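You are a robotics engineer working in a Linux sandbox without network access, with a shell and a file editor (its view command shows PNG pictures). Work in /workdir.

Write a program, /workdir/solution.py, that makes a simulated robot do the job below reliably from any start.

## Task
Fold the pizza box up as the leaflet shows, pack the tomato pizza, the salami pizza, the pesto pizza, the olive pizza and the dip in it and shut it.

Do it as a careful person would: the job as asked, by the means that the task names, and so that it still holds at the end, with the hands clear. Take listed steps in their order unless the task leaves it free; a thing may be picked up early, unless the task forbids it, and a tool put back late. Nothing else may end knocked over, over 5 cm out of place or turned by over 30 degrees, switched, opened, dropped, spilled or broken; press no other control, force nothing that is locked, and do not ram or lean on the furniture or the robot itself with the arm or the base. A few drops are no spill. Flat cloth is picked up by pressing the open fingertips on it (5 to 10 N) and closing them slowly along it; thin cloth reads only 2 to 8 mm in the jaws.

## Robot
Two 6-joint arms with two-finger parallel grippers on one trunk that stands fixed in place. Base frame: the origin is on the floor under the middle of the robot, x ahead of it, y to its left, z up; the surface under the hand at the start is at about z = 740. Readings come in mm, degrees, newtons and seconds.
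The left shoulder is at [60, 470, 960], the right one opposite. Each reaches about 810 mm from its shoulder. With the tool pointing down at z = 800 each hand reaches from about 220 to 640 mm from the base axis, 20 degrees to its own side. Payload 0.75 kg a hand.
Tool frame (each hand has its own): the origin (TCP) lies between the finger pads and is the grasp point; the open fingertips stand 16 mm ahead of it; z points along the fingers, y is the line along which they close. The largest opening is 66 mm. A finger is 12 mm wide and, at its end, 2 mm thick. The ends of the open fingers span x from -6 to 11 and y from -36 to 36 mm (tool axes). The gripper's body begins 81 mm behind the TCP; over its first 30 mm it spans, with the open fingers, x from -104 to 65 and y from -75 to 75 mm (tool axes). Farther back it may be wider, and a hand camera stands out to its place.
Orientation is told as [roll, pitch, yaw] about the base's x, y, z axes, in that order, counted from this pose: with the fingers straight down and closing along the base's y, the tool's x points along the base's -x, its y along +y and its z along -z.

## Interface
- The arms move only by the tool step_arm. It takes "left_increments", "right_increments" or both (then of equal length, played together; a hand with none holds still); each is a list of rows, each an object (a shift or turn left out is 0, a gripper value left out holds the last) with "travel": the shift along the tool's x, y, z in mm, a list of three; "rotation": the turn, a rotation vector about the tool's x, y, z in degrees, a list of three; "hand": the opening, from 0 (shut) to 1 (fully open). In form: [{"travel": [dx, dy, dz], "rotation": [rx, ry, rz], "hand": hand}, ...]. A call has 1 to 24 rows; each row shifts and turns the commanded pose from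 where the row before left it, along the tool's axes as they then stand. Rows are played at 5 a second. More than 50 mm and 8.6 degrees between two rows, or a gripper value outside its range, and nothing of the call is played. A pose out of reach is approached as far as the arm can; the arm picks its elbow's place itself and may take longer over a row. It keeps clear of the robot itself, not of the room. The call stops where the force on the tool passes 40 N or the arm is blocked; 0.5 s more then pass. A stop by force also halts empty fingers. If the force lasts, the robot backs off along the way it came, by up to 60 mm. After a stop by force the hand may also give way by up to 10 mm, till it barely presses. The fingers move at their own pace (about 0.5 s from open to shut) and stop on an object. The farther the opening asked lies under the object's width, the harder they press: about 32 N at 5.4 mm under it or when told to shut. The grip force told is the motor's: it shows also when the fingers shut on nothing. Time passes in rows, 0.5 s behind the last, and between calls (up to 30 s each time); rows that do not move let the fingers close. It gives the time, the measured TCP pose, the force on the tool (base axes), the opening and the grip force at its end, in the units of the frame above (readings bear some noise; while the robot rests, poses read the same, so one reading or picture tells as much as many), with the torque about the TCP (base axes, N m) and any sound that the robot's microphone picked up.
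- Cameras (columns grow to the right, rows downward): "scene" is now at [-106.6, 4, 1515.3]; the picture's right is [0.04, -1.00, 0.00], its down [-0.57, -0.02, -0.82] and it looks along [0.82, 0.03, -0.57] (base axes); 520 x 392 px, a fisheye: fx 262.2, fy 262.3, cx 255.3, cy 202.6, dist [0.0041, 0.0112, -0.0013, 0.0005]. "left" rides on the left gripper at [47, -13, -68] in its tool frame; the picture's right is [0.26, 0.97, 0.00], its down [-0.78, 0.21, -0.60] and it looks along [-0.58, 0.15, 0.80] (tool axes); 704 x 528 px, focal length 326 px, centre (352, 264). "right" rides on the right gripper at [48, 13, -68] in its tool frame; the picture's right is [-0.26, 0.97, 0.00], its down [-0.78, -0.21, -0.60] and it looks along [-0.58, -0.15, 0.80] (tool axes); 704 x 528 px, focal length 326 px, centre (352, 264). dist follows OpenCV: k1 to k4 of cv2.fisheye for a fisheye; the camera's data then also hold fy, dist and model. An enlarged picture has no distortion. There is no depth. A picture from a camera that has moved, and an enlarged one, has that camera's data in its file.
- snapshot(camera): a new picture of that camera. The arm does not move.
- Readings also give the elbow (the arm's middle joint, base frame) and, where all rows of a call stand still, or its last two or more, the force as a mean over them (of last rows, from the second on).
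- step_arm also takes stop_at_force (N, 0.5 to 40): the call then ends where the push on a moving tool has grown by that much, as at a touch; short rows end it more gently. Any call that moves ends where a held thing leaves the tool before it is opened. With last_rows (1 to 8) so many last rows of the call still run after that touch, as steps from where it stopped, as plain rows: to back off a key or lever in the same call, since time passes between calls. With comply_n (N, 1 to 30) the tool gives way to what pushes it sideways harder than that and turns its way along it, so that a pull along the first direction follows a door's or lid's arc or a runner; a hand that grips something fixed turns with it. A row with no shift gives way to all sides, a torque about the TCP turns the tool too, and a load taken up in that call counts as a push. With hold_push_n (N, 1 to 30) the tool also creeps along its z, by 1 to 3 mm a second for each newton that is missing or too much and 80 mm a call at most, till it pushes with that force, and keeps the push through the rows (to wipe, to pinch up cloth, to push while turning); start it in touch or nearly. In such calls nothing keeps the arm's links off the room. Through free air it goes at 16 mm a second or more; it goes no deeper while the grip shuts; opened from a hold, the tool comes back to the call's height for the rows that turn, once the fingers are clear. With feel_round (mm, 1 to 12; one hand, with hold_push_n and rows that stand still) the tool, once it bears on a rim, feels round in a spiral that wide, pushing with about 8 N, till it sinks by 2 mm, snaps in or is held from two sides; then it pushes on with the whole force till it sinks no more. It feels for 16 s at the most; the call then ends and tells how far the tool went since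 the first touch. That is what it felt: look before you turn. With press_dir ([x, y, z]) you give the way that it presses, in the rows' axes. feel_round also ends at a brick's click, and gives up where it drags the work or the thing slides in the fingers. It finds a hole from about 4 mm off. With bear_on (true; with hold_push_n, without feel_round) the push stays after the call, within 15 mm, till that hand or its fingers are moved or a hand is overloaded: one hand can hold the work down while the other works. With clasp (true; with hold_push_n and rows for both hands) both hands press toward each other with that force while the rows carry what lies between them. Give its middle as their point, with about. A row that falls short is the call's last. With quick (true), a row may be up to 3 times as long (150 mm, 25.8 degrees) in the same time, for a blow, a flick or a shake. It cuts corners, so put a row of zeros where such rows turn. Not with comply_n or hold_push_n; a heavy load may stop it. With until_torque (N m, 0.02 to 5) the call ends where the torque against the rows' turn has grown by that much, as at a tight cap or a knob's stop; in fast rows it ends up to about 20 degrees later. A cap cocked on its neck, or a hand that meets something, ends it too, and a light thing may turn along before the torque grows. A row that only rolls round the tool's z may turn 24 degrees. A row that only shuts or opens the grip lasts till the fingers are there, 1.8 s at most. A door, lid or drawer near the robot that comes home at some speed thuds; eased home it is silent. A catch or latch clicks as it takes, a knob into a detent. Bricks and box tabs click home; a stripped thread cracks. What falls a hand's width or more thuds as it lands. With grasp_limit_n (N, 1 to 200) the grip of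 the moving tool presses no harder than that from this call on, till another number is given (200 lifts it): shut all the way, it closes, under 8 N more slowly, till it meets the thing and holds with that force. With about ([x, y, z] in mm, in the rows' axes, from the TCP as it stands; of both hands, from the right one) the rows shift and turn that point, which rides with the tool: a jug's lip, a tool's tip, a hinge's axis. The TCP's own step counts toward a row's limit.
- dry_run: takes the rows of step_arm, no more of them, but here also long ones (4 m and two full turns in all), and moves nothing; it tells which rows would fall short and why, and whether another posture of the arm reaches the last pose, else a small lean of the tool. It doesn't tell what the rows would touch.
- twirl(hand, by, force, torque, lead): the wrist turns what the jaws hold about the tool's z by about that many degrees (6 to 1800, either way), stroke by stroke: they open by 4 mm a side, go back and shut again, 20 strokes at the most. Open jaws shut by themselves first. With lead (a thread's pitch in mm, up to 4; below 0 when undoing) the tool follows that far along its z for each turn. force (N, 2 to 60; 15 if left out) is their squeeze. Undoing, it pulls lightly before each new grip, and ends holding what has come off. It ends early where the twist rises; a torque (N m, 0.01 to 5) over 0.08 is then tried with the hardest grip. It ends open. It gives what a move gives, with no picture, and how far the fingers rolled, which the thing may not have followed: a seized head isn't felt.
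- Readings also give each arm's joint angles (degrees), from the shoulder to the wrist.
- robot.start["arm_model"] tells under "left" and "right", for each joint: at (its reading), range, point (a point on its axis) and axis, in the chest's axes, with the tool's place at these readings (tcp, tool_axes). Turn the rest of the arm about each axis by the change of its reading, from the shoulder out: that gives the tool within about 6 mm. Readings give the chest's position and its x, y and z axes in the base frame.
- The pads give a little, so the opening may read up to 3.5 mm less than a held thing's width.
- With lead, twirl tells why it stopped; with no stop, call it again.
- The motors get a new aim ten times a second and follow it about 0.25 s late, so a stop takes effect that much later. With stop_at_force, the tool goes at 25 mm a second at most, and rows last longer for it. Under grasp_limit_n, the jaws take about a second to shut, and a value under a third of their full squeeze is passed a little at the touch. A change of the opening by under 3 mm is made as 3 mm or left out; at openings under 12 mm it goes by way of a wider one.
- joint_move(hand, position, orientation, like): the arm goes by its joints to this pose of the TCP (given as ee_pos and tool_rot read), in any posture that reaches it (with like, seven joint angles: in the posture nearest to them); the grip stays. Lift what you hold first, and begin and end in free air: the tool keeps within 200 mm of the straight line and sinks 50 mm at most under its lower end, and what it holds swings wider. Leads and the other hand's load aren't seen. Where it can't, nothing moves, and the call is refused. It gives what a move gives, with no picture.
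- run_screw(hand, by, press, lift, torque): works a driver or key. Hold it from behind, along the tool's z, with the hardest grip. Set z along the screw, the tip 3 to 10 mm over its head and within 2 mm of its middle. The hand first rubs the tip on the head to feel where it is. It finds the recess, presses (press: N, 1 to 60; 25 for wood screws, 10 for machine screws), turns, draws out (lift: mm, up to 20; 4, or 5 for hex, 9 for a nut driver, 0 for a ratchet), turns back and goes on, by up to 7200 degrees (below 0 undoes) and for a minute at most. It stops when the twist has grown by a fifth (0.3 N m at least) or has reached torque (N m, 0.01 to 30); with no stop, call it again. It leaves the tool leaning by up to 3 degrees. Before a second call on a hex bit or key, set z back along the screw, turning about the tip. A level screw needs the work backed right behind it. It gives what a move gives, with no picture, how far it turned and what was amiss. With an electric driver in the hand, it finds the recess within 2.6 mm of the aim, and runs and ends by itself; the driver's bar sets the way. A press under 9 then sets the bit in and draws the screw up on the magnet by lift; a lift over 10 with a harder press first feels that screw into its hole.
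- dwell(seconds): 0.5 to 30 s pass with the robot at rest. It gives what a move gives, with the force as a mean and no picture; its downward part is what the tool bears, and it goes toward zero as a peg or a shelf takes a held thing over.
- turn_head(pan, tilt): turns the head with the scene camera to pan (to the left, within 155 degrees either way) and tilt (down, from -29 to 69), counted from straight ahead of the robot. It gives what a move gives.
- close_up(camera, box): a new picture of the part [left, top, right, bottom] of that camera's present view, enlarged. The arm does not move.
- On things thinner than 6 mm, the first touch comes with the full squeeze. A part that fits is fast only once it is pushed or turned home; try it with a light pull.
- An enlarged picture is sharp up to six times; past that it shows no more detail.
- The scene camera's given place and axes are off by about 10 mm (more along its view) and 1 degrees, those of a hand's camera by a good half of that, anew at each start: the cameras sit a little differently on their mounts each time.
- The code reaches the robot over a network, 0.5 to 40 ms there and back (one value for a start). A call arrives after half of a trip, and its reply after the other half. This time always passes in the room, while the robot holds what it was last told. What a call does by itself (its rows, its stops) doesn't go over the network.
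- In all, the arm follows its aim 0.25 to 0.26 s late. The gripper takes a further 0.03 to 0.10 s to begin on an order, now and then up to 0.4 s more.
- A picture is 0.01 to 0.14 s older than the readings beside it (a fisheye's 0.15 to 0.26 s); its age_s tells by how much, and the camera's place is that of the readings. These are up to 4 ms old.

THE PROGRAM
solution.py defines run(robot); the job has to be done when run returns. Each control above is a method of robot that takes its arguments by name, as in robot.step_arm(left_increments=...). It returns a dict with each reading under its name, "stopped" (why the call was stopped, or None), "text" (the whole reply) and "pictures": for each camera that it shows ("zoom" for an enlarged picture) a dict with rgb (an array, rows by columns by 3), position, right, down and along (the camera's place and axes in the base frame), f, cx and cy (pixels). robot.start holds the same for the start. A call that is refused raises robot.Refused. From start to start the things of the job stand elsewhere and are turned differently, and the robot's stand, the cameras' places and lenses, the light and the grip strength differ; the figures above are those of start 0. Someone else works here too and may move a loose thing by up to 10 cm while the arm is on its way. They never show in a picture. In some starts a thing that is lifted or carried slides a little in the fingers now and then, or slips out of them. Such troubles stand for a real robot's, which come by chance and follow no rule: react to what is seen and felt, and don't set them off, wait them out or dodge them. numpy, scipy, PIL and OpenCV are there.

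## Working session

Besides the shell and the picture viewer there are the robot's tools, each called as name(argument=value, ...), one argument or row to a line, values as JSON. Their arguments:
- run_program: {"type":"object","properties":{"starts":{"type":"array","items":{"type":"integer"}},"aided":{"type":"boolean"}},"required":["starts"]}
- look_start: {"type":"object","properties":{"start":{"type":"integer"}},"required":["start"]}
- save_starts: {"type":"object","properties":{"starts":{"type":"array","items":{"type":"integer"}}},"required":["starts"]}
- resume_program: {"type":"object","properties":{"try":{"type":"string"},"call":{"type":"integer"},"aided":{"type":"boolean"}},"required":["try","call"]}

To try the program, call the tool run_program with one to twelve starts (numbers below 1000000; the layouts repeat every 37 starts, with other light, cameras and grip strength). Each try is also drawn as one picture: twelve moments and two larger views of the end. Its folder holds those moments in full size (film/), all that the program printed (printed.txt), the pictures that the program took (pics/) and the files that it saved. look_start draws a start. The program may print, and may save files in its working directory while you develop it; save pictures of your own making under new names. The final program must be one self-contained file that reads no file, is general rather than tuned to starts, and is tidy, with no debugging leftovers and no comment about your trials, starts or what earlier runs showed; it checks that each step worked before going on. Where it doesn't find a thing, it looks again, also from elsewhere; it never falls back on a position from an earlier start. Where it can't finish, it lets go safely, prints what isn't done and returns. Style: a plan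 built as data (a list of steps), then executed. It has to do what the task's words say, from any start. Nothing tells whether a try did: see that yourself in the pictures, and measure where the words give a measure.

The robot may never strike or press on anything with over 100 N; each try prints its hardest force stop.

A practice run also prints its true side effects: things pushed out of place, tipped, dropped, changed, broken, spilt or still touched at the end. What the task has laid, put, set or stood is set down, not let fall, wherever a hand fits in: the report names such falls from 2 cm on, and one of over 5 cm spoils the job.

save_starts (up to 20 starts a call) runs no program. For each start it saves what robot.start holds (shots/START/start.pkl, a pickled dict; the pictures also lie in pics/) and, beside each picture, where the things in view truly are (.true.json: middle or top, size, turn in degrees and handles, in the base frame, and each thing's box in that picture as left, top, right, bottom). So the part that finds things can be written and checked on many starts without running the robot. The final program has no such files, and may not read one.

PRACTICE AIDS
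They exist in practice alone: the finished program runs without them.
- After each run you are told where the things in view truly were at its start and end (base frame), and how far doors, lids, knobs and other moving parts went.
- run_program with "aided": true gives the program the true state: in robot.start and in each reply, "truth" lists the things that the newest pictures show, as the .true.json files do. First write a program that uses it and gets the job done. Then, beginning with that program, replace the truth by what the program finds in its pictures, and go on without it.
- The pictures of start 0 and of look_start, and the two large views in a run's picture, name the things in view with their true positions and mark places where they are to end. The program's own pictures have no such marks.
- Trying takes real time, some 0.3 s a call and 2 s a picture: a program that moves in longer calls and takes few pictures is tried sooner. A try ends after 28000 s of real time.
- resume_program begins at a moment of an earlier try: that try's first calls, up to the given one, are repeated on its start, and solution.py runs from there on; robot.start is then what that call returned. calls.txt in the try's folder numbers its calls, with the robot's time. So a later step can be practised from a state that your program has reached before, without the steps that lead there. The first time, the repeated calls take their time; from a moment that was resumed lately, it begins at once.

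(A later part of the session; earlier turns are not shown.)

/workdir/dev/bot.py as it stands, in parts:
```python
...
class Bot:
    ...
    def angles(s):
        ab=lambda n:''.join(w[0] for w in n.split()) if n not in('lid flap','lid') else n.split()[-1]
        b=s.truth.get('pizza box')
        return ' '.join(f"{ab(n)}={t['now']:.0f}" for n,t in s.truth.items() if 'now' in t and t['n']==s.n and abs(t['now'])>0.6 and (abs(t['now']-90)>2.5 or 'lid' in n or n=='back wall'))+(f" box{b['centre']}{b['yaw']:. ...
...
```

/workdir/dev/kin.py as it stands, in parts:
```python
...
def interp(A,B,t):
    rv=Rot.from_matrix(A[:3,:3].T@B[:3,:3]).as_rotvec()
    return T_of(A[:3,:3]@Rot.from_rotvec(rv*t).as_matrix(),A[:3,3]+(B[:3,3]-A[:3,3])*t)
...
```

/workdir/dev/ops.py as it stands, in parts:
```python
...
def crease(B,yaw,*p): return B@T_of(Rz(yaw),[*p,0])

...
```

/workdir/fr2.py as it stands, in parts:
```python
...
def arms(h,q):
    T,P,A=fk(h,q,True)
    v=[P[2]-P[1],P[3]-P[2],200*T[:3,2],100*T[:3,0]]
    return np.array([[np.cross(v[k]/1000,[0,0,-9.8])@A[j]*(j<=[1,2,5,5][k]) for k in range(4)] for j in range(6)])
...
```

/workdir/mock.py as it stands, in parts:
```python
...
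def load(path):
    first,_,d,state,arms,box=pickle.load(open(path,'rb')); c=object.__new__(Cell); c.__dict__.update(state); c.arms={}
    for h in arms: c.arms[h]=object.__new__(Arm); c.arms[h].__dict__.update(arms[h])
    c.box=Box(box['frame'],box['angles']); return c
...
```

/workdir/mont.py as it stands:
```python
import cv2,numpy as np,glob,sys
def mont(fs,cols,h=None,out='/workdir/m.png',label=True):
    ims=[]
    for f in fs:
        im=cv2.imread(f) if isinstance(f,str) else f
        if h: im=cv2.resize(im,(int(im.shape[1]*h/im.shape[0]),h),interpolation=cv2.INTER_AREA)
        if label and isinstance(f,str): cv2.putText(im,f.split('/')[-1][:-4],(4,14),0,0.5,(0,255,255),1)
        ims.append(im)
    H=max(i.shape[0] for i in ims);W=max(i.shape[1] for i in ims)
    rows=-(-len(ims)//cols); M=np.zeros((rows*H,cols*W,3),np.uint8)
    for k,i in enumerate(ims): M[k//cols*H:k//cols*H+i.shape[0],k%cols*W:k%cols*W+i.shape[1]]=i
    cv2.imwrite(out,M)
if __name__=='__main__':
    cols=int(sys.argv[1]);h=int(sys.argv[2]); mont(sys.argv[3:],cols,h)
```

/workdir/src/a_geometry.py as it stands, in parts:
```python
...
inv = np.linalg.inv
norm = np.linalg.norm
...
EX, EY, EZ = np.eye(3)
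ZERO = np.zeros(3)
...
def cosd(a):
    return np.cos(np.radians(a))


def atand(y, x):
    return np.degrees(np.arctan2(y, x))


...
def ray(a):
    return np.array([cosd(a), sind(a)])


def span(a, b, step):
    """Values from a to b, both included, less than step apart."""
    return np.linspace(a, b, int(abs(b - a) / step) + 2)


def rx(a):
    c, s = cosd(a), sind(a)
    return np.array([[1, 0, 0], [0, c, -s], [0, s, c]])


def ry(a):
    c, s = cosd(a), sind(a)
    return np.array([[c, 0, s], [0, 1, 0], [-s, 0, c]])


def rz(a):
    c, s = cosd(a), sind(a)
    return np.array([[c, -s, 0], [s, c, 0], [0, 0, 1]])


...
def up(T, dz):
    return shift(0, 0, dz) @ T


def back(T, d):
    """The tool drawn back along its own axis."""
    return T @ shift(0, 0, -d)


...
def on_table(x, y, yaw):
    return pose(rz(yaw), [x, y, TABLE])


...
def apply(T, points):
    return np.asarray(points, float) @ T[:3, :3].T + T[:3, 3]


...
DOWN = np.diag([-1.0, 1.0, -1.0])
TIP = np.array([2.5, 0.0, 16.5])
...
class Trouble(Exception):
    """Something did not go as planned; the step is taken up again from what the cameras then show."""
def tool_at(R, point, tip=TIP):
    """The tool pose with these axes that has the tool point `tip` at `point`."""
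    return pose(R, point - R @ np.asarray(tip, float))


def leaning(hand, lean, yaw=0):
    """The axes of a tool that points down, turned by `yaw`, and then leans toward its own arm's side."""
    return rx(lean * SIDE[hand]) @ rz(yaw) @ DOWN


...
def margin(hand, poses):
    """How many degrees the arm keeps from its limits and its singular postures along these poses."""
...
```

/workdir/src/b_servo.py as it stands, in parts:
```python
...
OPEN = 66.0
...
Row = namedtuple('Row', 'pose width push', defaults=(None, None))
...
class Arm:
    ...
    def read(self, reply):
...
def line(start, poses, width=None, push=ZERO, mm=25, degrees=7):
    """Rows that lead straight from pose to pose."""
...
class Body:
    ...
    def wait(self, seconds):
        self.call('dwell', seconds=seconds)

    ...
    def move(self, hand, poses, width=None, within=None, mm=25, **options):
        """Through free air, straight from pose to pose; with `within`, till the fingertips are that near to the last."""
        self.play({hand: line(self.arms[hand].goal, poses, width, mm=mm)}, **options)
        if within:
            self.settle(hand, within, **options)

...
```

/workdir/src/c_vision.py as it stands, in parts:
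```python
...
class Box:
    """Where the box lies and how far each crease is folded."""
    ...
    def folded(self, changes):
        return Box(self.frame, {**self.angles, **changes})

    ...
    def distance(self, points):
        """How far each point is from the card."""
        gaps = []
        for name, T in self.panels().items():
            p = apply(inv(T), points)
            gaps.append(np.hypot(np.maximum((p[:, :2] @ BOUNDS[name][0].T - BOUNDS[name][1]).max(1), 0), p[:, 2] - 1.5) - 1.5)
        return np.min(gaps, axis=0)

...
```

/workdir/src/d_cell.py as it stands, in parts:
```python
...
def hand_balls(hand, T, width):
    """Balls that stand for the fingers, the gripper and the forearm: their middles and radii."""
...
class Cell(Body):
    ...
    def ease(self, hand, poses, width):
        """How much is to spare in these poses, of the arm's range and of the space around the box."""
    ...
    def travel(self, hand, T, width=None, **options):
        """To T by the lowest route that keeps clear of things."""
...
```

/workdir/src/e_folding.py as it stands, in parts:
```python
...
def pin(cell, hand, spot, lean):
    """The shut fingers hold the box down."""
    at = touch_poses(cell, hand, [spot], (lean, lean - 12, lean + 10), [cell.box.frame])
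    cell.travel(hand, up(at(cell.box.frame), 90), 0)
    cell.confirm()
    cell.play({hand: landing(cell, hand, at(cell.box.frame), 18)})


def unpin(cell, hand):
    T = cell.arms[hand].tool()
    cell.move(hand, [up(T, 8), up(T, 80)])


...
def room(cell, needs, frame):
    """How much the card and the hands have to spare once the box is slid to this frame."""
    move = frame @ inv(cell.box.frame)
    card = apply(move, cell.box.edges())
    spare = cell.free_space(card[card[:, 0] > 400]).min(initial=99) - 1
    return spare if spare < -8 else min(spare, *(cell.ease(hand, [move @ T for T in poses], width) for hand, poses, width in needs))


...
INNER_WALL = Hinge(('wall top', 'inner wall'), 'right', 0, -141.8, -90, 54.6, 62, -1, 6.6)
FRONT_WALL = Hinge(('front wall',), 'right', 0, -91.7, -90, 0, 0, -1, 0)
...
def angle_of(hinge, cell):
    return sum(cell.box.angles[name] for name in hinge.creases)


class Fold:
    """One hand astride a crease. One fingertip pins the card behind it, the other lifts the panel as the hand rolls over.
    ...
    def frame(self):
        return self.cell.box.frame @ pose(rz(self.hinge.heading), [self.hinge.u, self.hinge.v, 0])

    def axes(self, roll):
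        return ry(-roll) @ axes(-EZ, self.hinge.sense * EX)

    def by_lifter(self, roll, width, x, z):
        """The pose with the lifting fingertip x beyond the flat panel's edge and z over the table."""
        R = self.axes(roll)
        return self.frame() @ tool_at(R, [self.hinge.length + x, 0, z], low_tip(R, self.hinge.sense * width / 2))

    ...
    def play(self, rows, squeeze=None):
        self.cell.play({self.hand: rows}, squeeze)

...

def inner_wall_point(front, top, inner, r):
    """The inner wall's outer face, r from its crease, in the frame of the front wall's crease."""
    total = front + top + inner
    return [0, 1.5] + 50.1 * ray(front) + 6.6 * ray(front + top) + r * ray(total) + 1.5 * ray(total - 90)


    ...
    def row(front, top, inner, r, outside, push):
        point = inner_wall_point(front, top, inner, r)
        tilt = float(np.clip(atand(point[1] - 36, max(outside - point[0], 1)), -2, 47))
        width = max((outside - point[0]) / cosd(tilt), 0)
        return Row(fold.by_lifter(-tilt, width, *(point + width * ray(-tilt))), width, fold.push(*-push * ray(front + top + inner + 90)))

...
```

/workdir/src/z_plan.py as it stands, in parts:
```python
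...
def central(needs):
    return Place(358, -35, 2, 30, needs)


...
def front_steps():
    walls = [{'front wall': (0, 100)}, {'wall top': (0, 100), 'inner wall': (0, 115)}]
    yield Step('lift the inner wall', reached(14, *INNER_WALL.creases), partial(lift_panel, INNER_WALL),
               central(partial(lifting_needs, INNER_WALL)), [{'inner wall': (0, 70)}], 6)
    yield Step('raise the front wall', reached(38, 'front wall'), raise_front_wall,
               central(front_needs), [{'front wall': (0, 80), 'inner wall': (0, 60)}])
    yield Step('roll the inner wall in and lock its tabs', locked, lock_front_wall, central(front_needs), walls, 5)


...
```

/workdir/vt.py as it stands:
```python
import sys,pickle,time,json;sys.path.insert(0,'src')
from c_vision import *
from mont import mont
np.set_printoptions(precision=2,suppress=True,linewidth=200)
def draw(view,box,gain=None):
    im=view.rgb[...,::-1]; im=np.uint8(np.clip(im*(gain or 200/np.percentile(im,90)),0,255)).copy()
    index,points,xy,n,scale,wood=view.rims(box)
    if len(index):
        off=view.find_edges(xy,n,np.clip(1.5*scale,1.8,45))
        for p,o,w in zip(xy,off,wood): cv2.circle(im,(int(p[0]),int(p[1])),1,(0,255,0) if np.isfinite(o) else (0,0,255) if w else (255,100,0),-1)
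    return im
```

```bash
cd /workdir; for r in 049 050 051 052 053; do echo == $r; grep -v "^ *File\|^ *~\|^ *\^\|Traceback" runs/${r}_start0/printed.txt | cut -c1-200 | tail -32; done; awk '/^def run/,0' runs/053_start0/solution.py | head -40
```

```text
== 049
169 top A [-38.3  -0.3   5.8] F [ 4.5  3.5 14.9] w 23.0 g 5.0 ls=140 lfe=-8 lbe=-8 rfe=-10 rs=87 box[386.0, -51.0, 741.0]0 t0
171 150 21.6 A [-38.6  -0.2   5.1] F [ 8.6  5.7 16.8] w 22.1 g 3.4 ls=142 lfe=-17 lbe=-17 rfe=-10 rs=87 box[386.0, -51.0, 741.0]0 t0
STOPPED 172 stopped in row 2 (right hand): the held thing left the tool; the commanded pose is now the
174 155 18.6 A [-38.8  -0.7   5.7] F [ 8.2  5.6 16.7] w 18.5 g 7.3 ls=148 lfe=-26 lbe=-26 rfe=-10 rs=87 box[387.0, -51.0, 741.0]0 t0
176 160 15.5 A [-39.3  -0.7   5.9] F [ 3.4  1.9 16.9] w 16.0 g 9.0 ls=151 lfe=-38 lbe=-39 rfe=-10 rs=87 box[388.0, -51.0, 741.0]0 t0
STOPPED 177 stopped in row 1 (right hand): the held thing left the tool; the commanded pose is now the
179 165 12.2 A [-36.4  -0.5   7.6] F [ 4.2  2.9 21.1] w 7.2 g 14.5 ls=161 lfe=-71 lbe=-71 rfe=-10 rs=87 box[388.0, -50.0, 741.0]0 t0
181 170 8.5 A [-37.6  -1.3   5.7] F [ 8.   3.7 16.7] w 9.5 g 8.2 ls=161 lfe=-74 lbe=-74 rfe=-10 rs=87 box[389.0, -50.0, 741.0]0 t0
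ls=95 lfe=-40 lbe=-40 rfe=-10 rs=87 box[390.0, -51.0, 742.0]1 t0
== 050
189 drag r:e[ 1.7 -3.   0.8] F[ 6.  -1.8  7.9] w0.0 g23.0 l:e[-0.7  1.8  0.7] F[ 6.2 -0.2  7.8] w0.0 g23.0 ls=95 lfe=-40 rs=87 box[323.0, -36.0, 741.0]1 t0
190 drag r:e[-3.4 -1.2  0.9] F[ 1.  -2.7  2.6] w0.0 g23.1 l:e[-2.   1.7  0.6] F[2.6 3.4 6.1] w0.0 g22.6 ls=95 lfe=-40 rs=87 box[321.0, -36.0, 741.0]1 t0
191 drag r:e[-3.9  2.5  2.2] F[-2.6 -2.   0. ] w0.0 g22.9 l:e[-3.5 -1.7  1.7] F[-0.3  2.1 -0.8] w0.0 g23.0 ls=95 lfe=-40 rs=87 box[320.0, -38.0, 742.0]1 t0
201 top A [-36.6  -2.7  10.1] F [ 2.2 -0.8  9. ] w 15.2 g 3.4 ls=95 lfe=-40 lbe=-40 rs=145 rbe=-22 box[320.0, -38.0, 741.0]0 t0
ls=95 lfe=-40 rfe=-10 rs=87 rbe=-10 box[318.0, -39.0, 742.0]0 t0
STOPPED 206 stopped in row 4 (left hand): the force on the tool passed its limit at 42 N (the readings
STOPPED 207 stopped in row 3 (left hand): the force on the tool passed its limit at 40 N (the readings
207 pin l:e[0. 0. 0.] F[-2.2  0.4  2.6] w0.0 g0.0 ls=95 lbe=-40 rfe=-10 rs=86 rbe=-10 box[318.0, -40.0, 742.0]0 t0
ear margin 27.063781658914152
214 grip r:e[ -1.8  -8.4 -14.4] F[ 2.3  2.1 -2. ] w0.0 g0.1 ls=95 lbe=-40 rfe=-10 rs=87 box[380.0, -125.0, 742.0]5 t0
216 top r:e[ -4.7 -10.1 -21.1] F[-2.6 -2.7  0.3] w0.0 g0.0 ls=95 lbe=-40 rfe=-10 rs=87 rbe=-11 box[380.0, -125.0, 742.0]5 t0
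218 ear r:e[ -2.7  -5.  -17.7] F[ 0.   0.3 -1.9] w17.9 g0.1 ls=95 lfe=-40 lbe=-40 rs=87 rbe=-11 box[380.0, -125.0, 742.0]5 t0
ear margin 11.407387762600933
226 grip r:e[ 1.  -3.3 -0.9] F[0.7 1.8 4.5] w2.1 g19.5 ls=94 lfe=-40 lbe=-40 rbe=-11 box[381.0, -125.0, 742.0]6 t0
229 top r:e[-5.6  3.3 -1.7] F[2.6 1.2 1.5] w2.1 g19.1 ls=92 lfe=151 lbe=-40 rbe=-11 box[368.0, -120.0, 741.0]8 t0
231 ear r:e[-4.3  8.8 -5.6] F[-0.6 -0.3 -2.1] w18.1 g0.0 ls=92 lfe=89 lbe=-40 rbe=-11 box[373.0, -124.0, 742.0]4 t0
ls=92 lfe=89 lbe=-40 rs=87 box[373.0, -124.0, 742.0]4 t0
241 pin r:e[ 3.2 -2.2  0.7] F[ 4.3  7.4 24.9] w0.0 g24.0 ls=92 lfe=89 lbe=-40 rs=87 rbe=-11 box[373.0, -124.0, 741.0]4 t0
ear margin -99
    ear(b,'left',B,1,1,ang('right side'),ang('right back ear'),top=152)
    travel(b,h,T(now)@shift(0,0,-45),24); free(b,h,T(now),tol=1.5)
    a=b.arm[h]; q0=a.qd+a.dq; q1=ik(h,inv(a.base)@T); A=a.goal; n=int(max(dist(A,T)[0]/35,abs(q1-q0).max()/8))+1
TypeError: unsupported operand type(s) for -: 'NoneType' and 'float'
== 051
327 bite A [-12.4  -2.9   7.8] F [ 1.1 -0.5  0.9] w 61.9 g 0.0 lfe=-14 rfe=89 rbe=51 box[319.0, -38.0, 742.0]4 t0
330 roll w55 g1 F4,12 0|w55 g1 F4,12 0
333 ANGLE inner wall 0.0 lfe=-14 rfe=89 rs=86 rbe=51 box[318.0, -34.0, 742.0]4 t0
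340 bite A [-12.6  -4.    8.6] F [-0.4  0.4  1.1] w 63.1 g 0.2 lfe=-14 rfe=89 rbe=51 box[318.0, -34.0, 742.0]4 t0
343 roll w56 g1 F6,15 0|w56 g1 F6,15 0
346 ANGLE inner wall 0.0 lfe=-14 rfe=89 rs=86 rbe=51 box[318.0, -32.0, 742.0]4 t0
353 bite A [-11.8  -3.1   7.6] F [-0.2  0.   2.8] w 62.9 g 0.0 lfe=-14 rfe=89 rbe=51 box[318.0, -32.0, 742.0]4 t0
356 roll w56 g0 F2,6 0|w56 g0 F2,6 0
364 pin l:e[-0.8  0.3  0.7] F[ 0.3  2.  29. ] w0.0 g6.3 ls=85 rfe=89 rs=86 rbe=51 box[318.0, -32.0, 741.0]4 t0
372 raise r:e[ 5.5  5.9 10.6] F[-0.6 -0.8 -2.7] w66.0 g0.1 ls=85 lfe=-14 rfe=89 rs=86 rbe=50 box[318.0, -32.0, 741.0]4 t0
373 raise r:e[ 5.6  4.  12. ] F[-0.3  1.  -2.4] w66.0 g0.1 ls=85 lfe=-14 rfe=89 rs=86 rbe=50 box[318.0, -32.0, 741.0]4 t0
374 raise r:e[ 7.7  3.1 12.9] F[-0.1 -0.3 -2.5] w66.0 g0.0 ls=85 lfe=-14 rfe=89 rs=86 rbe=50 box[318.0, -32.0, 741.0]4 t0
375 raise r:e[ 8.3  3.2 14.9] F[-1.7 -2.   0. ] w66.0 g0.2 ls=85 lfe=-14 rfe=89 rs=86 rbe=50 box[318.0, -32.0, 741.0]4 t0
376 raise r:e[ 9.2  2.8 14.6] F[-2.3 -3.   1.4] w66.0 g0.0 ls=85 lfe=-14 rfe=89 rs=86 rbe=50 box[318.0, -32.0, 741.0]4 t0
377 raised r:e[ 9.9  4.  14.9] F[-1.8 -1.9  1.5] w66.0 g0.0 l:e[-0.9  0.4  0.7] F[ 0.2 -1.4 24.6] w0.0 g6.2 ls=85 lfe=-14 rfe=89 rs=86 rbe=50 box[318.0, -32.0, 741.0]4 t0
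378 back r:e[4.2 5.9 8.7] F[0.5 1.1 0.7] w66.0 g0.1 ls=85 lfe=-14 rfe=89 rs=86 rbe=50 box[318.0, -32.0, 741.0]4 t0
381 roll[70  5 22 36 72  0] r:e[ 5.5  6.4 11.5] F[-2.2 -1.7  1.1] w65.8 g0.1 ls=85 lfe=-14 rfe=89 rs=86 rbe=50 box[318.0, -32.0, 741.0]4 t0
382 roll[90  5 22 36 25  0] r:e[ 7.6  6.  13.9] F[-2.1 -1.2  1.2] w58.8 g0.0 ls=85 lfe=-14 rfe=89 rs=86 rbe=50 box[318.0, -32.0, 741.0]4 t0
383 roll[90 18 32 36 12  0] r:e[ 7.8  5.7 14.2] F[-2.  -1.9  0.6] w58.8 g0.0 ls=85 lfe=-14 rfe=89 rs=86 rbe=50 box[318.0, -32.0, 741.0]4 t0
384 roll[91 38 48 36  8  0] r:e[ 9.8  7.5 16.4] F[-1.8 -2.   0. ] w55.8 g0.0 ls=85 lfe=-14 rfe=89 rs=86 rbe=50 box[318.0, -32.0, 741.0]4 t0
385 roll[85 15 22 36 16  0] r:e[ 6.6  5.5 13.6] F[ 2.4  2.8 -2.1] w46.3 g0.1 ls=85 lfe=-14 rfe=89 rs=86 rbe=50 box[318.0, -32.0, 741.0]4 t0
386 roll[85 15 22 10 18  0] r:e[ 6.5  6.9 13.9] F[0.5 0.  1.8] w27.4 g0.0 ls=85 lfe=-14 rfe=89 rs=86 rbe=50 box[318.0, -32.0, 741.0]4 t0
387 roll[90 38 38 10 14  6] r:e[4.2 4.2 6.5] F[-0.4 -0.4 -2.2] w35.5 g0.1 ls=85 lfe=-14 rfe=89 rs=86 rbe=50 box[318.0, -32.0, 741.0]4 t0
388 roll[90 65 38 10 14 12] r:e[ 2.2 -3.3 -2.4] F[-1.  -0.6 -1.6] w35.5 g0.0 ls=85 lfe=-14 rfe=89 rs=86 rbe=50 box[318.0, -32.0, 741.0]4 t0
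389 roll[90 92 38 10 14 14] r:e[  2.7 -10.6  -5. ] F[-2.  -2.7  1.4] w32.5 g0.0 ls=85 lfe=-14 rfe=89 rs=86 rbe=50 box[318.0, -32.0, 741.0]4 t0
390 roll[90 95 38 10 14 18] r:e[  1.8 -16.   -9.9] F[-1.8 -2.   1.4] w29.5 g0.2 ls=85 lfe=-14 rfe=89 rs=86 rbe=50 box[318.0, -32.0, 741.0]4 t0
391 roll[90 92 50 18  8  8] r:e[10.8 -4.2  4.9] F[-2.3 -2.4  0.1] w26.5 g0.1 ls=85 lfe=-14 rfe=89 rs=86 rbe=50 box[318.0, -32.0, 741.0]4 t0
392 roll[90 92 58 24  3  6] r:e[12.5  0.3  9. ] F[-2.1 -3.3  1.6] w22.5 g0.2 ls=85 lfe=-14 rfe=89 rs=86 rbe=50 box[318.0, -32.0, 741.0]4 t0
393 roll[90 88 76 29  2  5] r:e[12.2 -0.8  9. ] F[-0.9 -0.1  0.3] w18.5 g0.1 ls=85 lfe=-14 rfe=89 rs=86 rbe=50 box[318.0, -32.0, 741.0]4 t0
394 roll[90.  90.  92.  32.   1.5  5. ] r:e[14.4  1.1 10.2] F[ 0.7  1.6 -0.5] w9.4 g0.1 ls=85 lfe=-14 rfe=89 rs=86 rbe=50 box[318.0, -32.0, 741.0]4 t0
395 down r:e[9.8 5.  9.8] F[ 3.3  4.2 -1.5] w0.0 g24.9 ls=85 lfe=-14 rfe=89 rs=86 rbe=50 box[318.0, -32.0, 741.0]4 t0
397 open r:e[13.4  9.6 16.1] F[ 0.5 -0.1 -3.2] w30.0 g0.2 ls=85 lfe=-14 rfe=89 rs=86 rbe=50 box[318.0, -32.0, 741.0]4 t0
== 052
251 ear r:e[-0.1  0.7 -0.9] F[ 0.  -0.7 -2. ] w17.8 g0.0 ls=89 lfe=90 lbe=-40 rs=88 rbe=-13 box[345.0, -2.0, 741.0]0 t0
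lbe=-40 rbe=-13 box[344.0, -1.0, 742.0]0 t0
271 ear l:e[ 1.2  0.5 -2.2] F[-0.1 -0.2 -3.1] w17.8 g0.1 ls=89 lbe=-40 rs=88 rbe=90 box[344.0, -1.0, 741.0]0 t0
281 ear l:e[-0.4  0.  -1.6] F[-0.1  0.7 -3. ] w17.9 g0.0 ls=90 lbe=89 rs=88 rbe=90 box[344.0, -1.0, 741.0]0 t0
rbe=90 box[343.0, -2.0, 742.0]0 t0
300 ANGLE inner wall 0.1 lfe=89 rfe=89 box[331.0, -44.0, 742.0]0 t0
303 bite A [-8.1 -0.7  3.5] F [-1.3  2.7 13.2] w 62.9 g 0.0 lfe=89 rfe=89 box[331.0, -44.0, 742.0]0 t0
306 roll w58 g1 F3,21 0|w58 g1 F3,21 0
309 ANGLE inner wall 1.9000000000000001 ls=90 lfe=89 wt=1 iw=1 rfe=89 rs=88 box[331.0, -40.0, 742.0]0 t0
313 bite A [-7.5 -1.   3.3] F [ 0.6  2.  13. ] w 61.8 g 0.0 lfe=89 wt=1 iw=1 rfe=89 rs=88 box[331.0, -39.0, 742.0]0 t0
316 roll w56 g0 F2,20 1|w56 g0 F2,20 1
319 ANGLE inner wall 1.6 ls=90 lfe=89 wt=1 iw=1 rfe=89 rs=88 box[331.0, -34.0, 742.0]0 t0
322 bite A [-7.3 -1.2  3.6] F [ 0.3  1.7 13.7] w 61.5 g 0.0 lfe=89 rfe=89 rs=88 box[331.0, -33.0, 742.0]0 t0
332 roll w56 g6 F3,19 1|w56 g9 F7,23 8|w55 g9 F8,23 16|w53 g10 F9,23 29|w51 g10 F10,22 32
336 ANGLE inner wall 18.6 ls=90 lfe=89 wt=3 iw=16 rfe=86 rs=88 box[331.0, -24.0, 742.0]0 t0
353 back r:e[-1.1  0.8 -0.1] F[1.3 0.  1.2] w66.0 g0.0 fw=48 ls=90 lfe=90 wt=4 iw=18 rfe=89 rs=87 rbe=90 box[331.0, -24.0, 741.0]0 t0
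356 roll[70  5 22 36 72  0] r:e[ 0.1 -1.4 -0.7] F[-3.2 -2.6  1.2] w65.9 g0.1 fw=69 ls=90 lfe=90 wt=5 iw=18 rfe=89 rs=87 rbe=90 box[331.0, -24.0, 741.0]0 t0
357 roll[90  5 22 36 25  0] r:e[ 0.9 -1.5 -0.7] F[-1.3 -2.3  0.7] w59.1 g0.0 fw=90 ls=90 lfe=90 wt=6 iw=20 rfe=90 rs=87 rbe=90 box[331.0, -24.0, 741.0]0 t0
358 roll[90 18 32 36 12  0] r:e[ 1.  -1.4 -0.2] F[-3.8 -3.9  3.4] w59.1 g0.0 fw=90 ls=90 lfe=90 wt=15 iw=33 rfe=90 rs=87 rbe=90 box[331.0, -24.0, 741.0]0 t0
359 roll[91 38 48 36  8  0] r:e[2.7 0.2 3.1] F[-1.  -1.8  4.8] w53.7 g0.7 fw=90 ls=90 lfe=90 wt=41 iw=41 rfe=90 rs=87 rbe=90 box[331.0, -24.0, 741.0]0 t0
360 roll[85 15 22 36 16  0] r:e[-0.1 -1.3 -1.4] F[ 2.4  1.3 -2.4] w46.3 g0.0 fw=80 ls=90 lfe=90 wt=23 iw=24 rfe=89 rs=87 rbe=90 box[331.0, -24.0, 741.0]0 t0
361 roll[85 15 22 10 18  0] r:e[1.5 1.5 4.7] F[ 0.5 -0.8  5.6] w27.7 g1.5 fw=74 ls=90 lfe=90 wt=32 iw=31 rfe=89 rs=87 rbe=90 box[331.0, -24.0, 741.0]0 t0
362 roll[90 38 38 10 14  6] r:e[1.1 0.2 3.4] F[ 0.4 -0.4  4. ] w38.6 g2.2 fw=81 ls=90 lfe=90 wt=42 iw=39 rfe=89 rs=87 rbe=90 box[331.0, -24.0, 741.0]0 t0
363 roll[90 65 38 10 14 12] r:e[ 1.5 -5.9 -2.6] F[-1.9 -4.6 19.7] w36.7 g3.3 fw=73 ls=90 lfe=91 wt=75 iw=40 rfe=90 rs=90 rbe=90 box[331.0, -24.0, 741.0]0 t0
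364 roll[90 92 38 10 14 14] r:e[ 1.4 -4.7  4.9] F[-4.1  2.8 22.3] w32.6 g5.6 fw=73 ls=90 lfe=90 wt=74 iw=42 rfe=90 rs=90 rbe=90 box[331.0, -24.0, 741.0]0 t0
365 roll[90 95 38 10 14 18] r:e[ 1.3 -5.3  5.5] F[-3.8  7.7 27.4] w33.5 g8.8 fw=73 ls=90 lfe=89 wt=74 iw=42 rfe=89 rs=90 rbe=90 box[331.0, -24.0, 741.0]0 t0
366 roll[90 92 50 18  8  8] r:e[ 1.5 -3.8 11.2] F[-10.   -3.8  22.9] w26.8 g0.2 fw=78 ls=92 lfe=95 wt=70 iw=50 rfe=95 rs=92 rbe=90 box[331.0, -24.0, 741.0]0 t0
367 roll[90 92 58 24  3  6] r:e[ 1.7 -2.8 14.9] F[-14.8 -11.2  27.5] w24.8 g7.0 fw=83 ls=92 lfe=96 wt=61 iw=66 rfe=96 rs=92 rbe=90 box[331.0, -24.0, 741.0]0 t0
368 roll[90 88 76 29  2  5] r:e[ 3.7 -3.3  2. ] F[0.3 5.6 7. ] w18.6 g2.7 fw=89 ls=92 lfe=90 wt=77 iw=92 rfe=90 rs=92 rbe=90 box[331.0, -24.0, 741.0]0 t0
369 roll[90.  90.  92.  32.   1.5  5. ] r:e[3.6 2.3 6.4] F[-0.5  8.7 10.3] w13.8 g14.0 fw=89 ls=92 lfe=90 wt=75 iw=95 rfe=90 rs=91 rbe=90 box[331.0, -24.0, 741.0]0 t0
370 down r:e[ 4.  -0.2  4. ] F[2.  4.3 5.6] w8.5 g16.6 fw=90 ls=92 lfe=90 wt=70 iw=110 rfe=90 rs=91 rbe=90 box[331.0, -24.0, 741.0]0 t0
372 open r:e[4.4 1.7 4.6] F[-2.3  1.6 -1.1] w30.9 g1.1 fw=87 ls=92 lfe=90 wt=64 iw=89 rfe=90 rs=91 rbe=90 box[331.0, -24.0, 741.0]0 t0
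== 053
372 light r:e[3.8 0.1 4. ] F[-4.1 -2.  -7.1] w8.7 g10.1 fw=90 ls=92 wt=70 iw=110 rfe=90 rs=91 rbe=90 box[331.0, -24.0, 742.0]0 t0
373 z18 r:e[ 3.9 -0.5  3.3] F[ 0.7  2.6 14.1] w9.2 g8.6 fw=90 ls=92 wt=74 iw=106 rfe=90 rs=91 rbe=90 box[331.0, -24.0, 741.0]0 t0
374 z14 r:e[ 4.1 -0.5  3.4] F[ 0.   2.5 14.8] w9.4 g9.8 fw=90 ls=92 wt=74 iw=106 rfe=90 rs=91 rbe=90 box[331.0, -24.0, 741.0]0 t0
375 z10 r:e[ 4.3 -0.2  3.1] F[ 1.3  3.9 14.4] w9.2 g8.6 fw=90 ls=92 wt=75 iw=106 rfe=90 rs=91 rbe=90 box[331.0, -24.0, 741.0]0 t0
376 open r:e[ 3.3 -1.2  0.7] F[-1.2 -0.1 -1.8] w16.1 g0.1 fw=90 ls=92 wt=73 iw=106 rfe=90 rs=91 rbe=90 box[331.0, -24.0, 741.0]0 t0
377 up r:e[ 3.9 -1.2  1.4] F[-0.9 -0.6 -2.1] w16.1 g0.1 fw=90 ls=92 wt=73 iw=106 rfe=90 rs=91 rbe=90 box[331.0, -24.0, 741.0]0 t0
378 close r:e[ 4.4 -0.2  1.6] F[3.2 6.1 0.8] w8.8 g12.0 fw=90 ls=92 wt=72 iw=108 rfe=90 rs=90 rbe=90 box[332.0, -24.0, 741.0]0 t0
379 z35 r:e[ 4.6 -0.1  4.2] F[ 0.5  3.7 18.9] w8.8 g12.8 fw=90 ls=92 wt=75 iw=105 rfe=90 rs=90 rbe=90 box[332.0, -24.0, 741.0]0 t0
380 z32 r:e[ 4.7 -0.3  5.4] F[-0.7  3.4 20.4] w9.0 g12.6 fw=90 ls=92 wt=76 iw=104 rfe=90 rs=90 rbe=90 box[332.0, -24.0, 741.0]0 t0
381 z29 r:e[ 4.8 -0.2  5.8] F[-0.1  3.  20.7] w9.1 g13.5 fw=90 ls=92 wt=76 iw=104 rfe=90 rs=90 rbe=90 box[332.0, -24.0, 741.0]0 t0
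382 z26 r:e[ 5.  -0.3  5.7] F[-0.9  2.4 21.1] w9.2 g14.0 fw=90 ls=92 wt=77 iw=104 rfe=90 rs=90 rbe=90 box[332.0, -24.0, 741.0]0 t0
383 z22 r:e[ 5.1 -0.4  6.3] F[ 0.2  1.5 21.5] w9.2 g13.1 fw=90 ls=92 wt=77 iw=103 rfe=90 rs=90 rbe=90 box[332.0, -24.0, 741.0]0 t0
385 open r:e[ 5.  -2.   2.4] F[ 0.   1.  -1.6] w24.1 g0.0 fw=90 ls=92 wt=76 iw=103 rs=90 rbe=90 box[332.0, -24.0, 741.0]0 t0
def run(robot):
    b=Bot.load(robot,(52,371)); h='right'; B=boxT(b); f=Fold(b,h,crease(B,-90,0,-91.7),0,-1)
    b.play({h:[(f.byB(0,9.6,1.5,22),0,f.force(0,0))]*2},grasp_limit_n=8); st(b,'light',h)
    for z in (18,14,10):
        b.play({h:[(f.byB(0,9.6,1.5,z),0,f.force(0,8))]*2},grasp_limit_n=8); st(b,f'z{z}',h)
    b.play({h:[(f.byB(0,16,1.5,20),16,Z)]*2},grasp_limit_n=200); st(b,'open',h)
    b.play({h:[(f.byB(0,16,1.5,z),16,Z) for z in (28,34,38,38)]},grasp_limit_n=200); st(b,'up',h)
    b.play({h:[(f.byB(0,10,1.5,38),7,Z)]*3},grasp_limit_n=200); st(b,'close',h)
    for z in (35,32,29,26,22):
        b.play({h:[(f.byB(0,10,1.5,z),7,f.force(0,12))]*2},grasp_limit_n=200); st(b,f'z{z}',h)
    look(b,h)
    b.play({h:[(f.byB(0,24,8,24),24,Z)]*3},grasp_limit_n=200); st(b,'open',h)
```

```bash
cd /workdir; cat > t20.py <<'E'
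from mock import *
c=load('runs/083_start2/ck_447.pkl'); c.box=Box(on_table(358,-35,2),c.box.angles).folded({'front wall':90,'wall top':58,'inner wall':120})
B=c.box.frame
def gap(TL,TR):
    a,ra=hand_balls('left',TL,0); b,rb=hand_balls('right',TR,10)
    return (norm(a[:,None]-b,axis=2)-ra[:,None]-rb).min()
def boxgap(h,T,w):
    a,r=hand_balls(h,T,w); k=np.r_[2:5,7:len(r)] if h=='left' else np.r_[10:len(r)]
    return (c.box.distance(a)-r)[k].min()
out=[]
for uR,side in product((-45,-30,-15,30,45),(-30,-20,-10,0,10,20)):
  TR=B@tool_at(ry(side)@DOWN,[uR,-88.4,22])
  eR=c.ease('right',[TR],10)
  for uL,lean,yaw,sw in product((-60,-45,45,60),(30,40,50,58),(0,90,-90),(-20,0,20)):
    if uL*uR>0: continue
    TL=B@tool_at(rz(sw)@leaning('left',lean,yaw),[uL,-88,58])
    out.append((gap(TL,TR),eR,c.ease('left',[TL],0),boxgap('left',TL,0),uR,side,uL,lean,yaw,sw))
out=[o for o in out if min(o[1:3])>8]
for lean in (30,40,50,58):
  for yaw in (0,90,-90):
    for side in (0,-20,-30):
      o=sorted([o for o in out if o[7]==lean and o[8]==yaw and o[5]==side],reverse=True)[:1]
      for x in o: print(np.array(x))
E
python3 t20.py
```

```text
[ 21.02  26.63  19.81   5.78  45.     0.   -60.    30.     0.    20.  ]
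[-13.31  24.58   8.73   5.78 -45.   -20.    45.    30.     0.    20.  ]
[ -4.94  24.52   8.73   5.78 -45.   -30.    45.    30.     0.    20.  ]
[  7.77  26.63  18.51   6.4   45.     0.   -60.    30.    90.     0.  ]
[-16.31  27.22  18.51   6.4   45.   -20.   -60.    30.    90.     0.  ]
[-31.52  23.01  17.16   6.4   30.   -30.   -45.    30.    90.     0.  ]
[ 16.09  26.63  19.49   5.97  45.     0.   -60.    30.   -90.    20.  ]
[-17.67  24.58   8.27   5.97 -45.   -20.    45.    30.   -90.    20.  ]
[ -7.48  24.52   8.27   5.97 -45.   -30.    45.    30.   -90.    20.  ]
[ -6.16  26.63  16.16   5.52  45.     0.   -60.    40.     0.     0.  ]
[  2.5   24.58  12.89   5.07 -45.   -20.    60.    40.     0.    20.  ]
[ 25.16  24.52   9.93   5.52 -45.   -30.    45.    40.     0.     0.  ]
[  5.78  26.63  15.53   5.91  45.     0.   -60.    40.    90.     0.  ]
[ 29.49  24.58   8.17   5.91 -45.   -20.    60.    40.    90.     0.  ]
[ 38.15  24.52   8.17   5.91 -45.   -30.    60.    40.    90.     0.  ]
[  5.79  26.63  16.21   5.91  45.     0.   -60.    40.   -90.     0.  ]
[  4.22  24.58  10.05   5.91 -45.   -20.    45.    40.   -90.     0.  ]
[ 24.82  24.52  10.05   5.91 -45.   -30.    45.    40.   -90.     0.  ]
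[ -2.3   28.39  11.89   4.92  30.     0.   -45.    50.     0.     0.  ]
[ 25.57  24.58  10.23   4.92 -45.   -20.    60.    50.     0.     0.  ]
[ 47.01  24.52  10.23   4.92 -45.   -30.    60.    50.     0.     0.  ]
[  9.13  26.63  10.16  -6.57  45.     0.   -60.    50.    90.     0.  ]
[ 37.94  24.58  10.65  -5.92 -45.   -20.    60.    50.    90.     0.  ]
[ 54.47  24.52  10.65  -5.92 -45.   -30.    60.    50.    90.     0.  ]
[  7.71  26.63  10.21   5.36  45.     0.   -60.    50.   -90.     0.  ]
[ 23.65  24.58  10.5    5.36 -45.   -20.    60.    50.   -90.     0.  ]
[ 44.71  24.52  10.5    5.36 -45.   -30.    60.    50.   -90.     0.  ]
[  7.02  35.85  10.35   4.05 -45.     0.    60.    58.     0.     0.  ]
[ 35.95  24.58  10.35   4.05 -45.   -20.    60.    58.     0.     0.  ]
[ 59.1   24.52  10.35   4.05 -45.   -30.    60.    58.     0.     0.  ]
[ 15.06  26.63  14.62 -18.83  45.     0.   -60.    58.    90.     0.  ]
[ 41.21  24.58  10.61 -18.35 -45.   -20.    60.    58.    90.     0.  ]
[ 56.36  24.52  10.61 -18.35 -45.   -30.    60.    58.    90.     0.  ]
[ 12.76  26.63  14.23   2.9   45.     0.   -60.    58.   -90.     0.  ]
[ 34.01  24.58  10.72   4.9  -45.   -20.    60.    58.   -90.     0.  ]
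[ 53.49  24.52  10.72   4.9  -45.   -30.    60.    58.   -90.     0.  ]
```

```bash
cd /workdir; python3 - <<'E'
s=open('src/e_folding.py').read()
i=s.index('def inner_wall_point'); 
new='''def inner_wall_point(front, bent, r):
    """The inner wall's outer face, r from its crease, in the frame of the front wall's crease.

    Of the angle by which it is bent, the stiff crease before the wall's top takes about a third.
    """
    top = max(0.36 * (bent - 18), 0)
    return [0, 1.5] + 50.1 * ray(front) + 6.6 * ray(front + top) + r * ray(front + bent) + 1.5 * ray(front + bent - 90)


def raising_needs(cell):
    fold = Fold(cell, FRONT_WALL)
    return [('right', [fold.by_lifter(-48, OPEN, 118, 15), fold.by_lifter(-48, OPEN, 30, 70)], OPEN)]


def raise_front_wall(cell):
    """A fingertip goes under the lifted inner wall and carries it up, and the front wall with it."""
    fold, bent = Fold(cell, FRONT_WALL), angle_of(INNER_WALL, cell) + 3
    at = partial(fold.by_lifter, -48, OPEN)
    pin(cell, 'left', (0, 50), 22)
    cell.travel('right', at(118, 70), OPEN)
    cell.move('right', [at(118, 15), at(112, 5)], mm=12, within=1.5)
    cell.move('right', [at(86, 4)], mm=8)
    points = [inner_wall_point(a, bent, 22 + 6 * max(1 - a / 30, 0)) for a in span(0, 92, 6)]
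    for i in range(0, len(points), 4):
        fold.play([Row(at(*p), None, fold.push(2, 0)) for p in points[i:i + 4]])
    cell.wait(3)
    cell.move('right', [at(30, 70), at(100, 40), at(125, 70)])
    cell.box = cell.box.folded({'front wall': 48})
    unpin(cell, 'left')


ROLLING = FRONT_WALL._replace(u=-42)
ROLLED = {'front wall': 90, 'wall top': 90, 'inner wall': 90}
ON_RIDGE = tool_at(leaning('left', 56), [50, -86.3, 56.5], (2.5, 5.5, 8.5))


def rolling_rows(cell):
    """One fingertip bears on the inner wall and the other backs the front wall, till both walls lie between them."""
    fold, front, bent = Fold(cell, ROLLING), cell.box.angles['front wall'], min(angle_of(INNER_WALL, cell), 150)

    def astride(inner, outer, aside=0):
        tilt = float(np.clip(atand(inner[1] - outer[1], max(outer[0] - inner[0], 1)), -2, 47))
        width = min((outer[0] - inner[0]) / cosd(tilt), OPEN)
        return Row(fold.by_lifter(-tilt, width, *(inner + width * ray(-tilt)), aside), width, ZERO)

    rows = []
    for angle in span(front - 14, 90, 6):
        if bent < 70:
            rows.append(astride(inner_wall_point(angle, bent + 4, 35), [np.interp(angle, [34, 70, 90], [112, 72, 25]), 36]))
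        else:
            outer = [0, 1.5] + 36 * ray(angle) + 2 * ray(angle - 90)
            rows.append(astride(outer + OPEN * ray(133), outer))
    for angle in span(bent + 4 if bent < 70 else 55, 180, 6):
        outside = np.interp(angle, [27, 55, 90, 150], [25, 10, 4, 1.5]) if bent < 70 else 2
        rows.append(astride(inner_wall_point(90, angle, 32), [outside, 36], np.interp(angle, [90, 170], [0, 25])))
    return rows


def rolling_needs(cell):
    rows = rolling_rows(cell)
    return [('right', [row.pose for row in rows[::6] + rows[-1:]], 40), ('left', [cell.box.frame @ ON_RIDGE], 0)]


def locked(cell):
    return cell.clicks >= 2 and cell.box.angles['front wall'] > 84 and angle_of(INNER_WALL, cell) > 168


def lock_front_wall(cell):
    """The right hand rolls the inner wall over the ears and holds it there. The left presses the tabs home."""
    pin(cell, 'left', (-30, 50), 22)
    cell.clicks, rows = 0, rolling_rows(cell)
    cell.travel('right', back(rows[0].pose, 55), rows[0].width)
    cell.move('right', [rows[0].pose])
    for i in range(1, len(rows), 4):
        cell.play({'right': rows[i:i + 4]}, squeeze=15)
    clamp, ridge = rows[-1].pose, cell.box.frame @ ON_RIDGE
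    cell.play({'right': [Row(clamp, 0, -3 * EZ)] * 2}, squeeze=12)
    if cell.arms['right'].width > 20:
        raise Trouble('the inner wall has not gone down')
    cell.box = cell.box.folded(ROLLED)
    unpin(cell, 'left')
    cell.travel('left', up(ridge, 25), 0)
    cell.move('left', [up(ridge, 6)], within=1.5)
    for push in (4, 10, 15, 20, 25, 30):
        if cell.clicks < 2:
            cell.play({'left': [Row(ridge, None, -push * EZ)] * 2, 'right': [Row(clamp, None, -min(push, 10) * EZ)]})
    cell.move('left', [up(ridge, 10), up(ridge, 50)])
    cell.play({'right': [Row(clamp, 26, ZERO)] * 3 + line(clamp, [up(clamp, 60)])}, squeeze=200)
'''
s=s[:i]+new
a="""    def axes(self, roll):
        return ry(-roll) @ axes(-EZ, self.hinge.sense * EX)

    def by_lifter(self, roll, width, x, z):
        \"\"\"The pose with the lifting fingertip x beyond the flat panel's edge and z over the table.\"\"\"
        R = self.axes(roll)
"""
b="""    def axes(self, roll, aside=0):
        return ry(-roll) @ rx(aside) @ axes(-EZ, self.hinge.sense * EX)

    def by_lifter(self, roll, width, x, z, aside=0):
        \"\"\"The pose with the lifting fingertip x beyond the flat panel's edge and z over the table.\"\"\"
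        R = self.axes(roll, aside)
"""
assert a in s; s=s.replace(a,b); open('src/e_folding.py','w').write(s)
s=open('src/z_plan.py').read()
s=s.replace("central(front_needs), [{'front wall': (0, 80)","central(raising_needs), [{'front wall': (0, 80)").replace("central(front_needs), walls","central(rolling_needs), walls")
open('src/z_plan.py','w').write(s)
E
cat > t21.py <<'E'
from mock import *
for ck in (447,503):
  c=load(f'runs/083_start2/ck_{ck}.pkl'); F=Fold(c,ROLLING).frame()
  print(c.box.angles, room(c,rolling_needs(c),c.box.frame))
  for r in rolling_rows(c):
    T=inv(F)@r.pose; print(apply(T,TIP+[0,r.width/2,0]),apply(T,TIP-[0,r.width/2,0]),T[:3,2]*100,round(r.width),round(margin('right',[r.pose])))
E
python3 t21.py
```

```text
{'floor': 0.0, 'front wall': np.float64(48.793689767203816), 'wall top': 0.0, 'inner wall': np.float64(23.079433444136228), 'back wall': 0.0, 'lid': 0.0, 'flap': 0.0, 'far side': np.float64(88.20724077518815), 'far front ear': np.float64(90.05285811480584), 'far back ear': np.float64(87.94658341369414), 'far wing': 0.0, 'near side': np.float64(87.3174515714854), 'near front ear': np.float64(90.76993552292433), 'near back ear': np.float64(88.98810891845952), 'near wing': 0.0} 7.670705894860902
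[64.16 -0.   64.32] [111.12   0.    36.  ] [-51.64  -0.   -85.63] 55 31
[57.82 -0.   70.2 ] [104.98   0.    36.  ] [-58.7   -0.   -80.96] 58 34
[50.94 -0.   75.44] [98.85 -0.   36.  ] [-63.56  -0.   -77.2 ] 62 36
[43.59 -0.   80.  ] [92.72  0.   36.  ] [-66.72  -0.   -74.49] 66 37
[35.84 -0.   83.83] [83.87  0.   38.56] [-68.59  -0.   -72.77] 66 37
[27.75 -0.   86.9 ] [75.23  0.   41.04] [-69.47  -0.   -71.93] 66 38
[19.41  0.   89.17] [66.82  0.   43.26] [-69.57  -0.   -71.84] 66 37
[10.88 -0.   90.63] [56.86 -0.   43.28] [-71.75  -0.   -69.66] 66 38
[ 2.26 -0.   91.26] [47.27 -0.   42.99] [-73.14  -0.   -68.2 ] 66 38
[-6.39 -0.   91.07] [37.97 -0.   43.49] [-73.14  -0.   -68.2 ] 65 37
[-14.97  -0.    90.04] [25.    0.   47.17] [-73.14  -0.   -68.2 ] 59 37
[-13.61  -0.    87.36] [24.96 -0.   46.01] [-73.14  -0.   -68.2 ] 57 37
[-16.77  -0.    85.84] [21.81 -0.   44.47] [-73.14  -0.   -68.2 ] 57 36
[-19.76  -0.    84.01] [18.66  0.   42.81] [-73.14  -0.   -68.2 ] 56 36
[-22.56   0.    81.9 ] [15.5   0.   41.08] [-73.14  -0.   -68.2 ] 56 36
[-25.12  -0.    79.53] [12.35 -0.   39.34] [-73.14  -0.   -68.2 ] 55 35
[-27.43  -0.    76.93] [ 9.75  0.   37.06] [-73.14  -0.   -68.2 ] 55 35
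[-29.47  -0.    74.12] [ 8.74  0.   36.  ] [-70.62  -0.   -70.8 ] 54 33
[-31.22  -0.    71.12] [ 7.73  0.   36.  ] [-66.98  -0.   -74.26] 52 31
[-32.65  -0.    67.99] [ 6.72 -0.   36.  ] [-63.06  -0.   -77.61] 51 29
[-33.76  -0.    64.73] [ 5.71 -0.   36.  ] [-58.85  -0.   -80.85] 49 28
[-34.54   0.    61.4 ] [ 4.7  0.  36. ] [-54.33  -0.   -83.96] 47 27
[-34.98   0.34  58.01] [ 3.93  0.34 36.  ] [-49.24   0.97 -87.03] 45 25
[-35.05   1.5   54.67] [ 3.71  1.5  36.06] [-43.25   4.18 -90.07] 43 23
[-34.77   2.73  51.42] [ 3.51  2.73 36.19] [-36.88   7.38 -92.66] 41 21
[-34.13   4.01  48.32] [ 3.32  4.01 36.41] [-30.14  10.57 -94.76] 39 21
[-33.2    4.95  45.35] [ 3.11  4.95 36.67] [-23.04  13.76 -96.33] 37 22
[-32.     4.93  42.41] [ 2.83  4.93 36.84] [-15.57  16.93 -97.32] 35 24
[-30.54   4.9   39.62] [ 2.53  4.9  37.  ] [ -7.74  20.08 -97.66] 33 26
[-28.81   4.86  37.01] [ 2.2   4.86 37.16] [  0.48  23.21 -97.27] 31 30
[-26.78   4.82  34.6 ] [ 1.92  4.82 35.6 ] [  3.37  26.32 -96.42] 29 30
[-24.48   4.78  32.43] [ 1.67  4.78 33.35] [  3.34  29.4  -95.52] 26 29
[-21.96   4.73  30.52] [ 1.44  4.73 31.34] [  3.3   32.45 -94.53] 23 27
[-19.26   4.67  28.89] [ 1.44  4.67 29.61] [  3.26  35.47 -93.44] 21 26
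[-16.39   4.62  27.55] [ 1.43  4.62 28.17] [  3.22  38.45 -92.26] 18 25
[-13.41   4.55  26.52] [ 1.43  4.55 27.04] [  3.18  41.39 -90.98] 15 24
[-10.33   4.53  25.71] [ 1.43  4.53 26.12] [  3.16  42.26 -90.58] 12 23
[-7.19  4.53 25.18] [ 1.43  4.53 25.48] [  3.16  42.26 -90.58] 9 23
{'floor': 0.0, 'front wall': np.float64(43.70202274478528), 'wall top': np.float64(2.0638949345104693), 'inner wall': np.float64(92.2135570020898), 'back wall': 0.0, 'lid': 0.0, 'flap': 0.0, 'far side': np.float64(89.29511674543546), 'far front ear': np.float64(89.8135200183355), 'far back ear': np.float64(87.95928608994042), 'far wing': 0.0, 'near side': np.float64(88.00615696060594), 'near front ear': np.float64(90.36513403870205), 'near back ear': np.float64(89.05069126196848), 'near wing': 0.0} 7.862944508239281
[-12.75   0.    65.87] [32.26  0.   17.6 ] [-73.14   0.   -68.2 ] 66 36
[-14.44   0.    68.88] [30.58  0.   20.61] [-73.14   0.   -68.2 ] 66 36
[-16.4    0.    71.71] [28.61  0.   23.44] [-73.14   0.   -68.2 ] 66 36
[-18.63   0.    74.34] [26.38  0.   26.07] [-73.14   0.   -68.2 ] 66 36
[-21.1    0.    76.75] [23.92  0.   28.48] [-73.14   0.   -68.2 ] 66 36
[-23.78   0.    78.91] [21.23  0.   30.64] [-73.14   0.   -68.2 ] 66 36
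[-26.66   0.    80.81] [18.35  0.   32.54] [-73.14   0.   -68.2 ] 66 35
[-29.71   0.    82.42] [15.3   0.   34.15] [-73.14   0.   -68.2 ] 66 35
[-32.9    0.    83.73] [12.11  0.   35.46] [-73.14   0.   -68.2 ] 66 35
[-36.2    0.    84.73] [ 8.81  0.   36.46] [-73.14   0.   -68.2 ] 66 35
[-39.58   0.    85.41] [ 5.43  0.   37.14] [-73.14   0.   -68.2 ] 66 35
[-43.01   0.    85.77] [ 2.   0.  37.5] [-73.14   0.   -68.2 ] 66 34
[-26.87   0.    77.61] [ 2.    0.   46.64] [-73.14   0.   -68.2 ] 42 35
[-29.01   0.    74.81] [ 2.    0.   41.56] [-73.14   0.   -68.2 ] 45 35
[-30.84   0.    71.82] [ 2.   0.  36.6] [-73.14   0.   -68.2 ] 48 35
[-32.37   0.    68.68] [ 2.  0. 36.] [-68.91   0.   -72.47] 47 32
[-33.56  -0.    65.41] [ 2.  0. 36.] [-63.73   0.   -77.07] 46 29
[-34.42   0.    62.04] [ 2.  0. 36.] [-58.17   0.   -81.34] 45 27
[-34.93   0.13  58.62] [ 2.    0.13 36.  ] [-52.24   0.39 -85.27] 43 26
[-35.07   1.29  55.23] [ 2.02  1.29 36.04] [-45.91   3.64 -88.76] 42 23
[-34.83   2.52  51.92] [ 2.07  2.52 36.16] [-39.19   6.88 -91.74] 40 21
[-34.24   3.81  48.76] [ 2.12  3.81 36.37] [-32.08  10.11 -94.17] 38 21
[-33.33   4.96  45.75] [ 2.17  4.96 36.65] [-24.62  13.34 -96.  ] 37 21
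[-32.16   4.93  42.76] [ 2.14  4.93 36.82] [-16.83  16.55 -97.17] 35 23
[-30.71   4.9   39.91] [ 2.09  4.9  36.98] [ -8.73  19.74 -97.64] 33 26
[-28.99   4.87  37.25] [ 2.    4.87 37.15] [ -0.33  22.91 -97.34] 31 30
[-26.97   4.83  34.8 ] [ 1.95  4.83 35.81] [  3.37  26.06 -96.49] 29 31
[-24.65   4.78  32.58] [ 1.95  4.78 33.51] [  3.34  29.18 -95.59] 27 29
[-22.12   4.73  30.63] [ 1.94  4.73 31.47] [  3.3   32.27 -94.59] 24 27
[-19.39   4.68  28.96] [ 1.94  4.68 29.7 ] [  3.26  35.32 -93.5 ] 21 26
[-16.5    4.62  27.59] [ 1.93  4.62 28.23] [  3.22  38.34 -92.3 ] 18 25
[-13.48   4.55  26.54] [ 1.93  4.55 27.08] [  3.18  41.32 -91.01] 15 24
[-10.37   4.53  25.71] [ 1.93  4.53 26.14] [  3.16  42.26 -90.58] 12 23
[-7.19  4.53 25.18] [ 1.93  4.53 25.5 ] [  3.16  42.26 -90.58] 9 23
```

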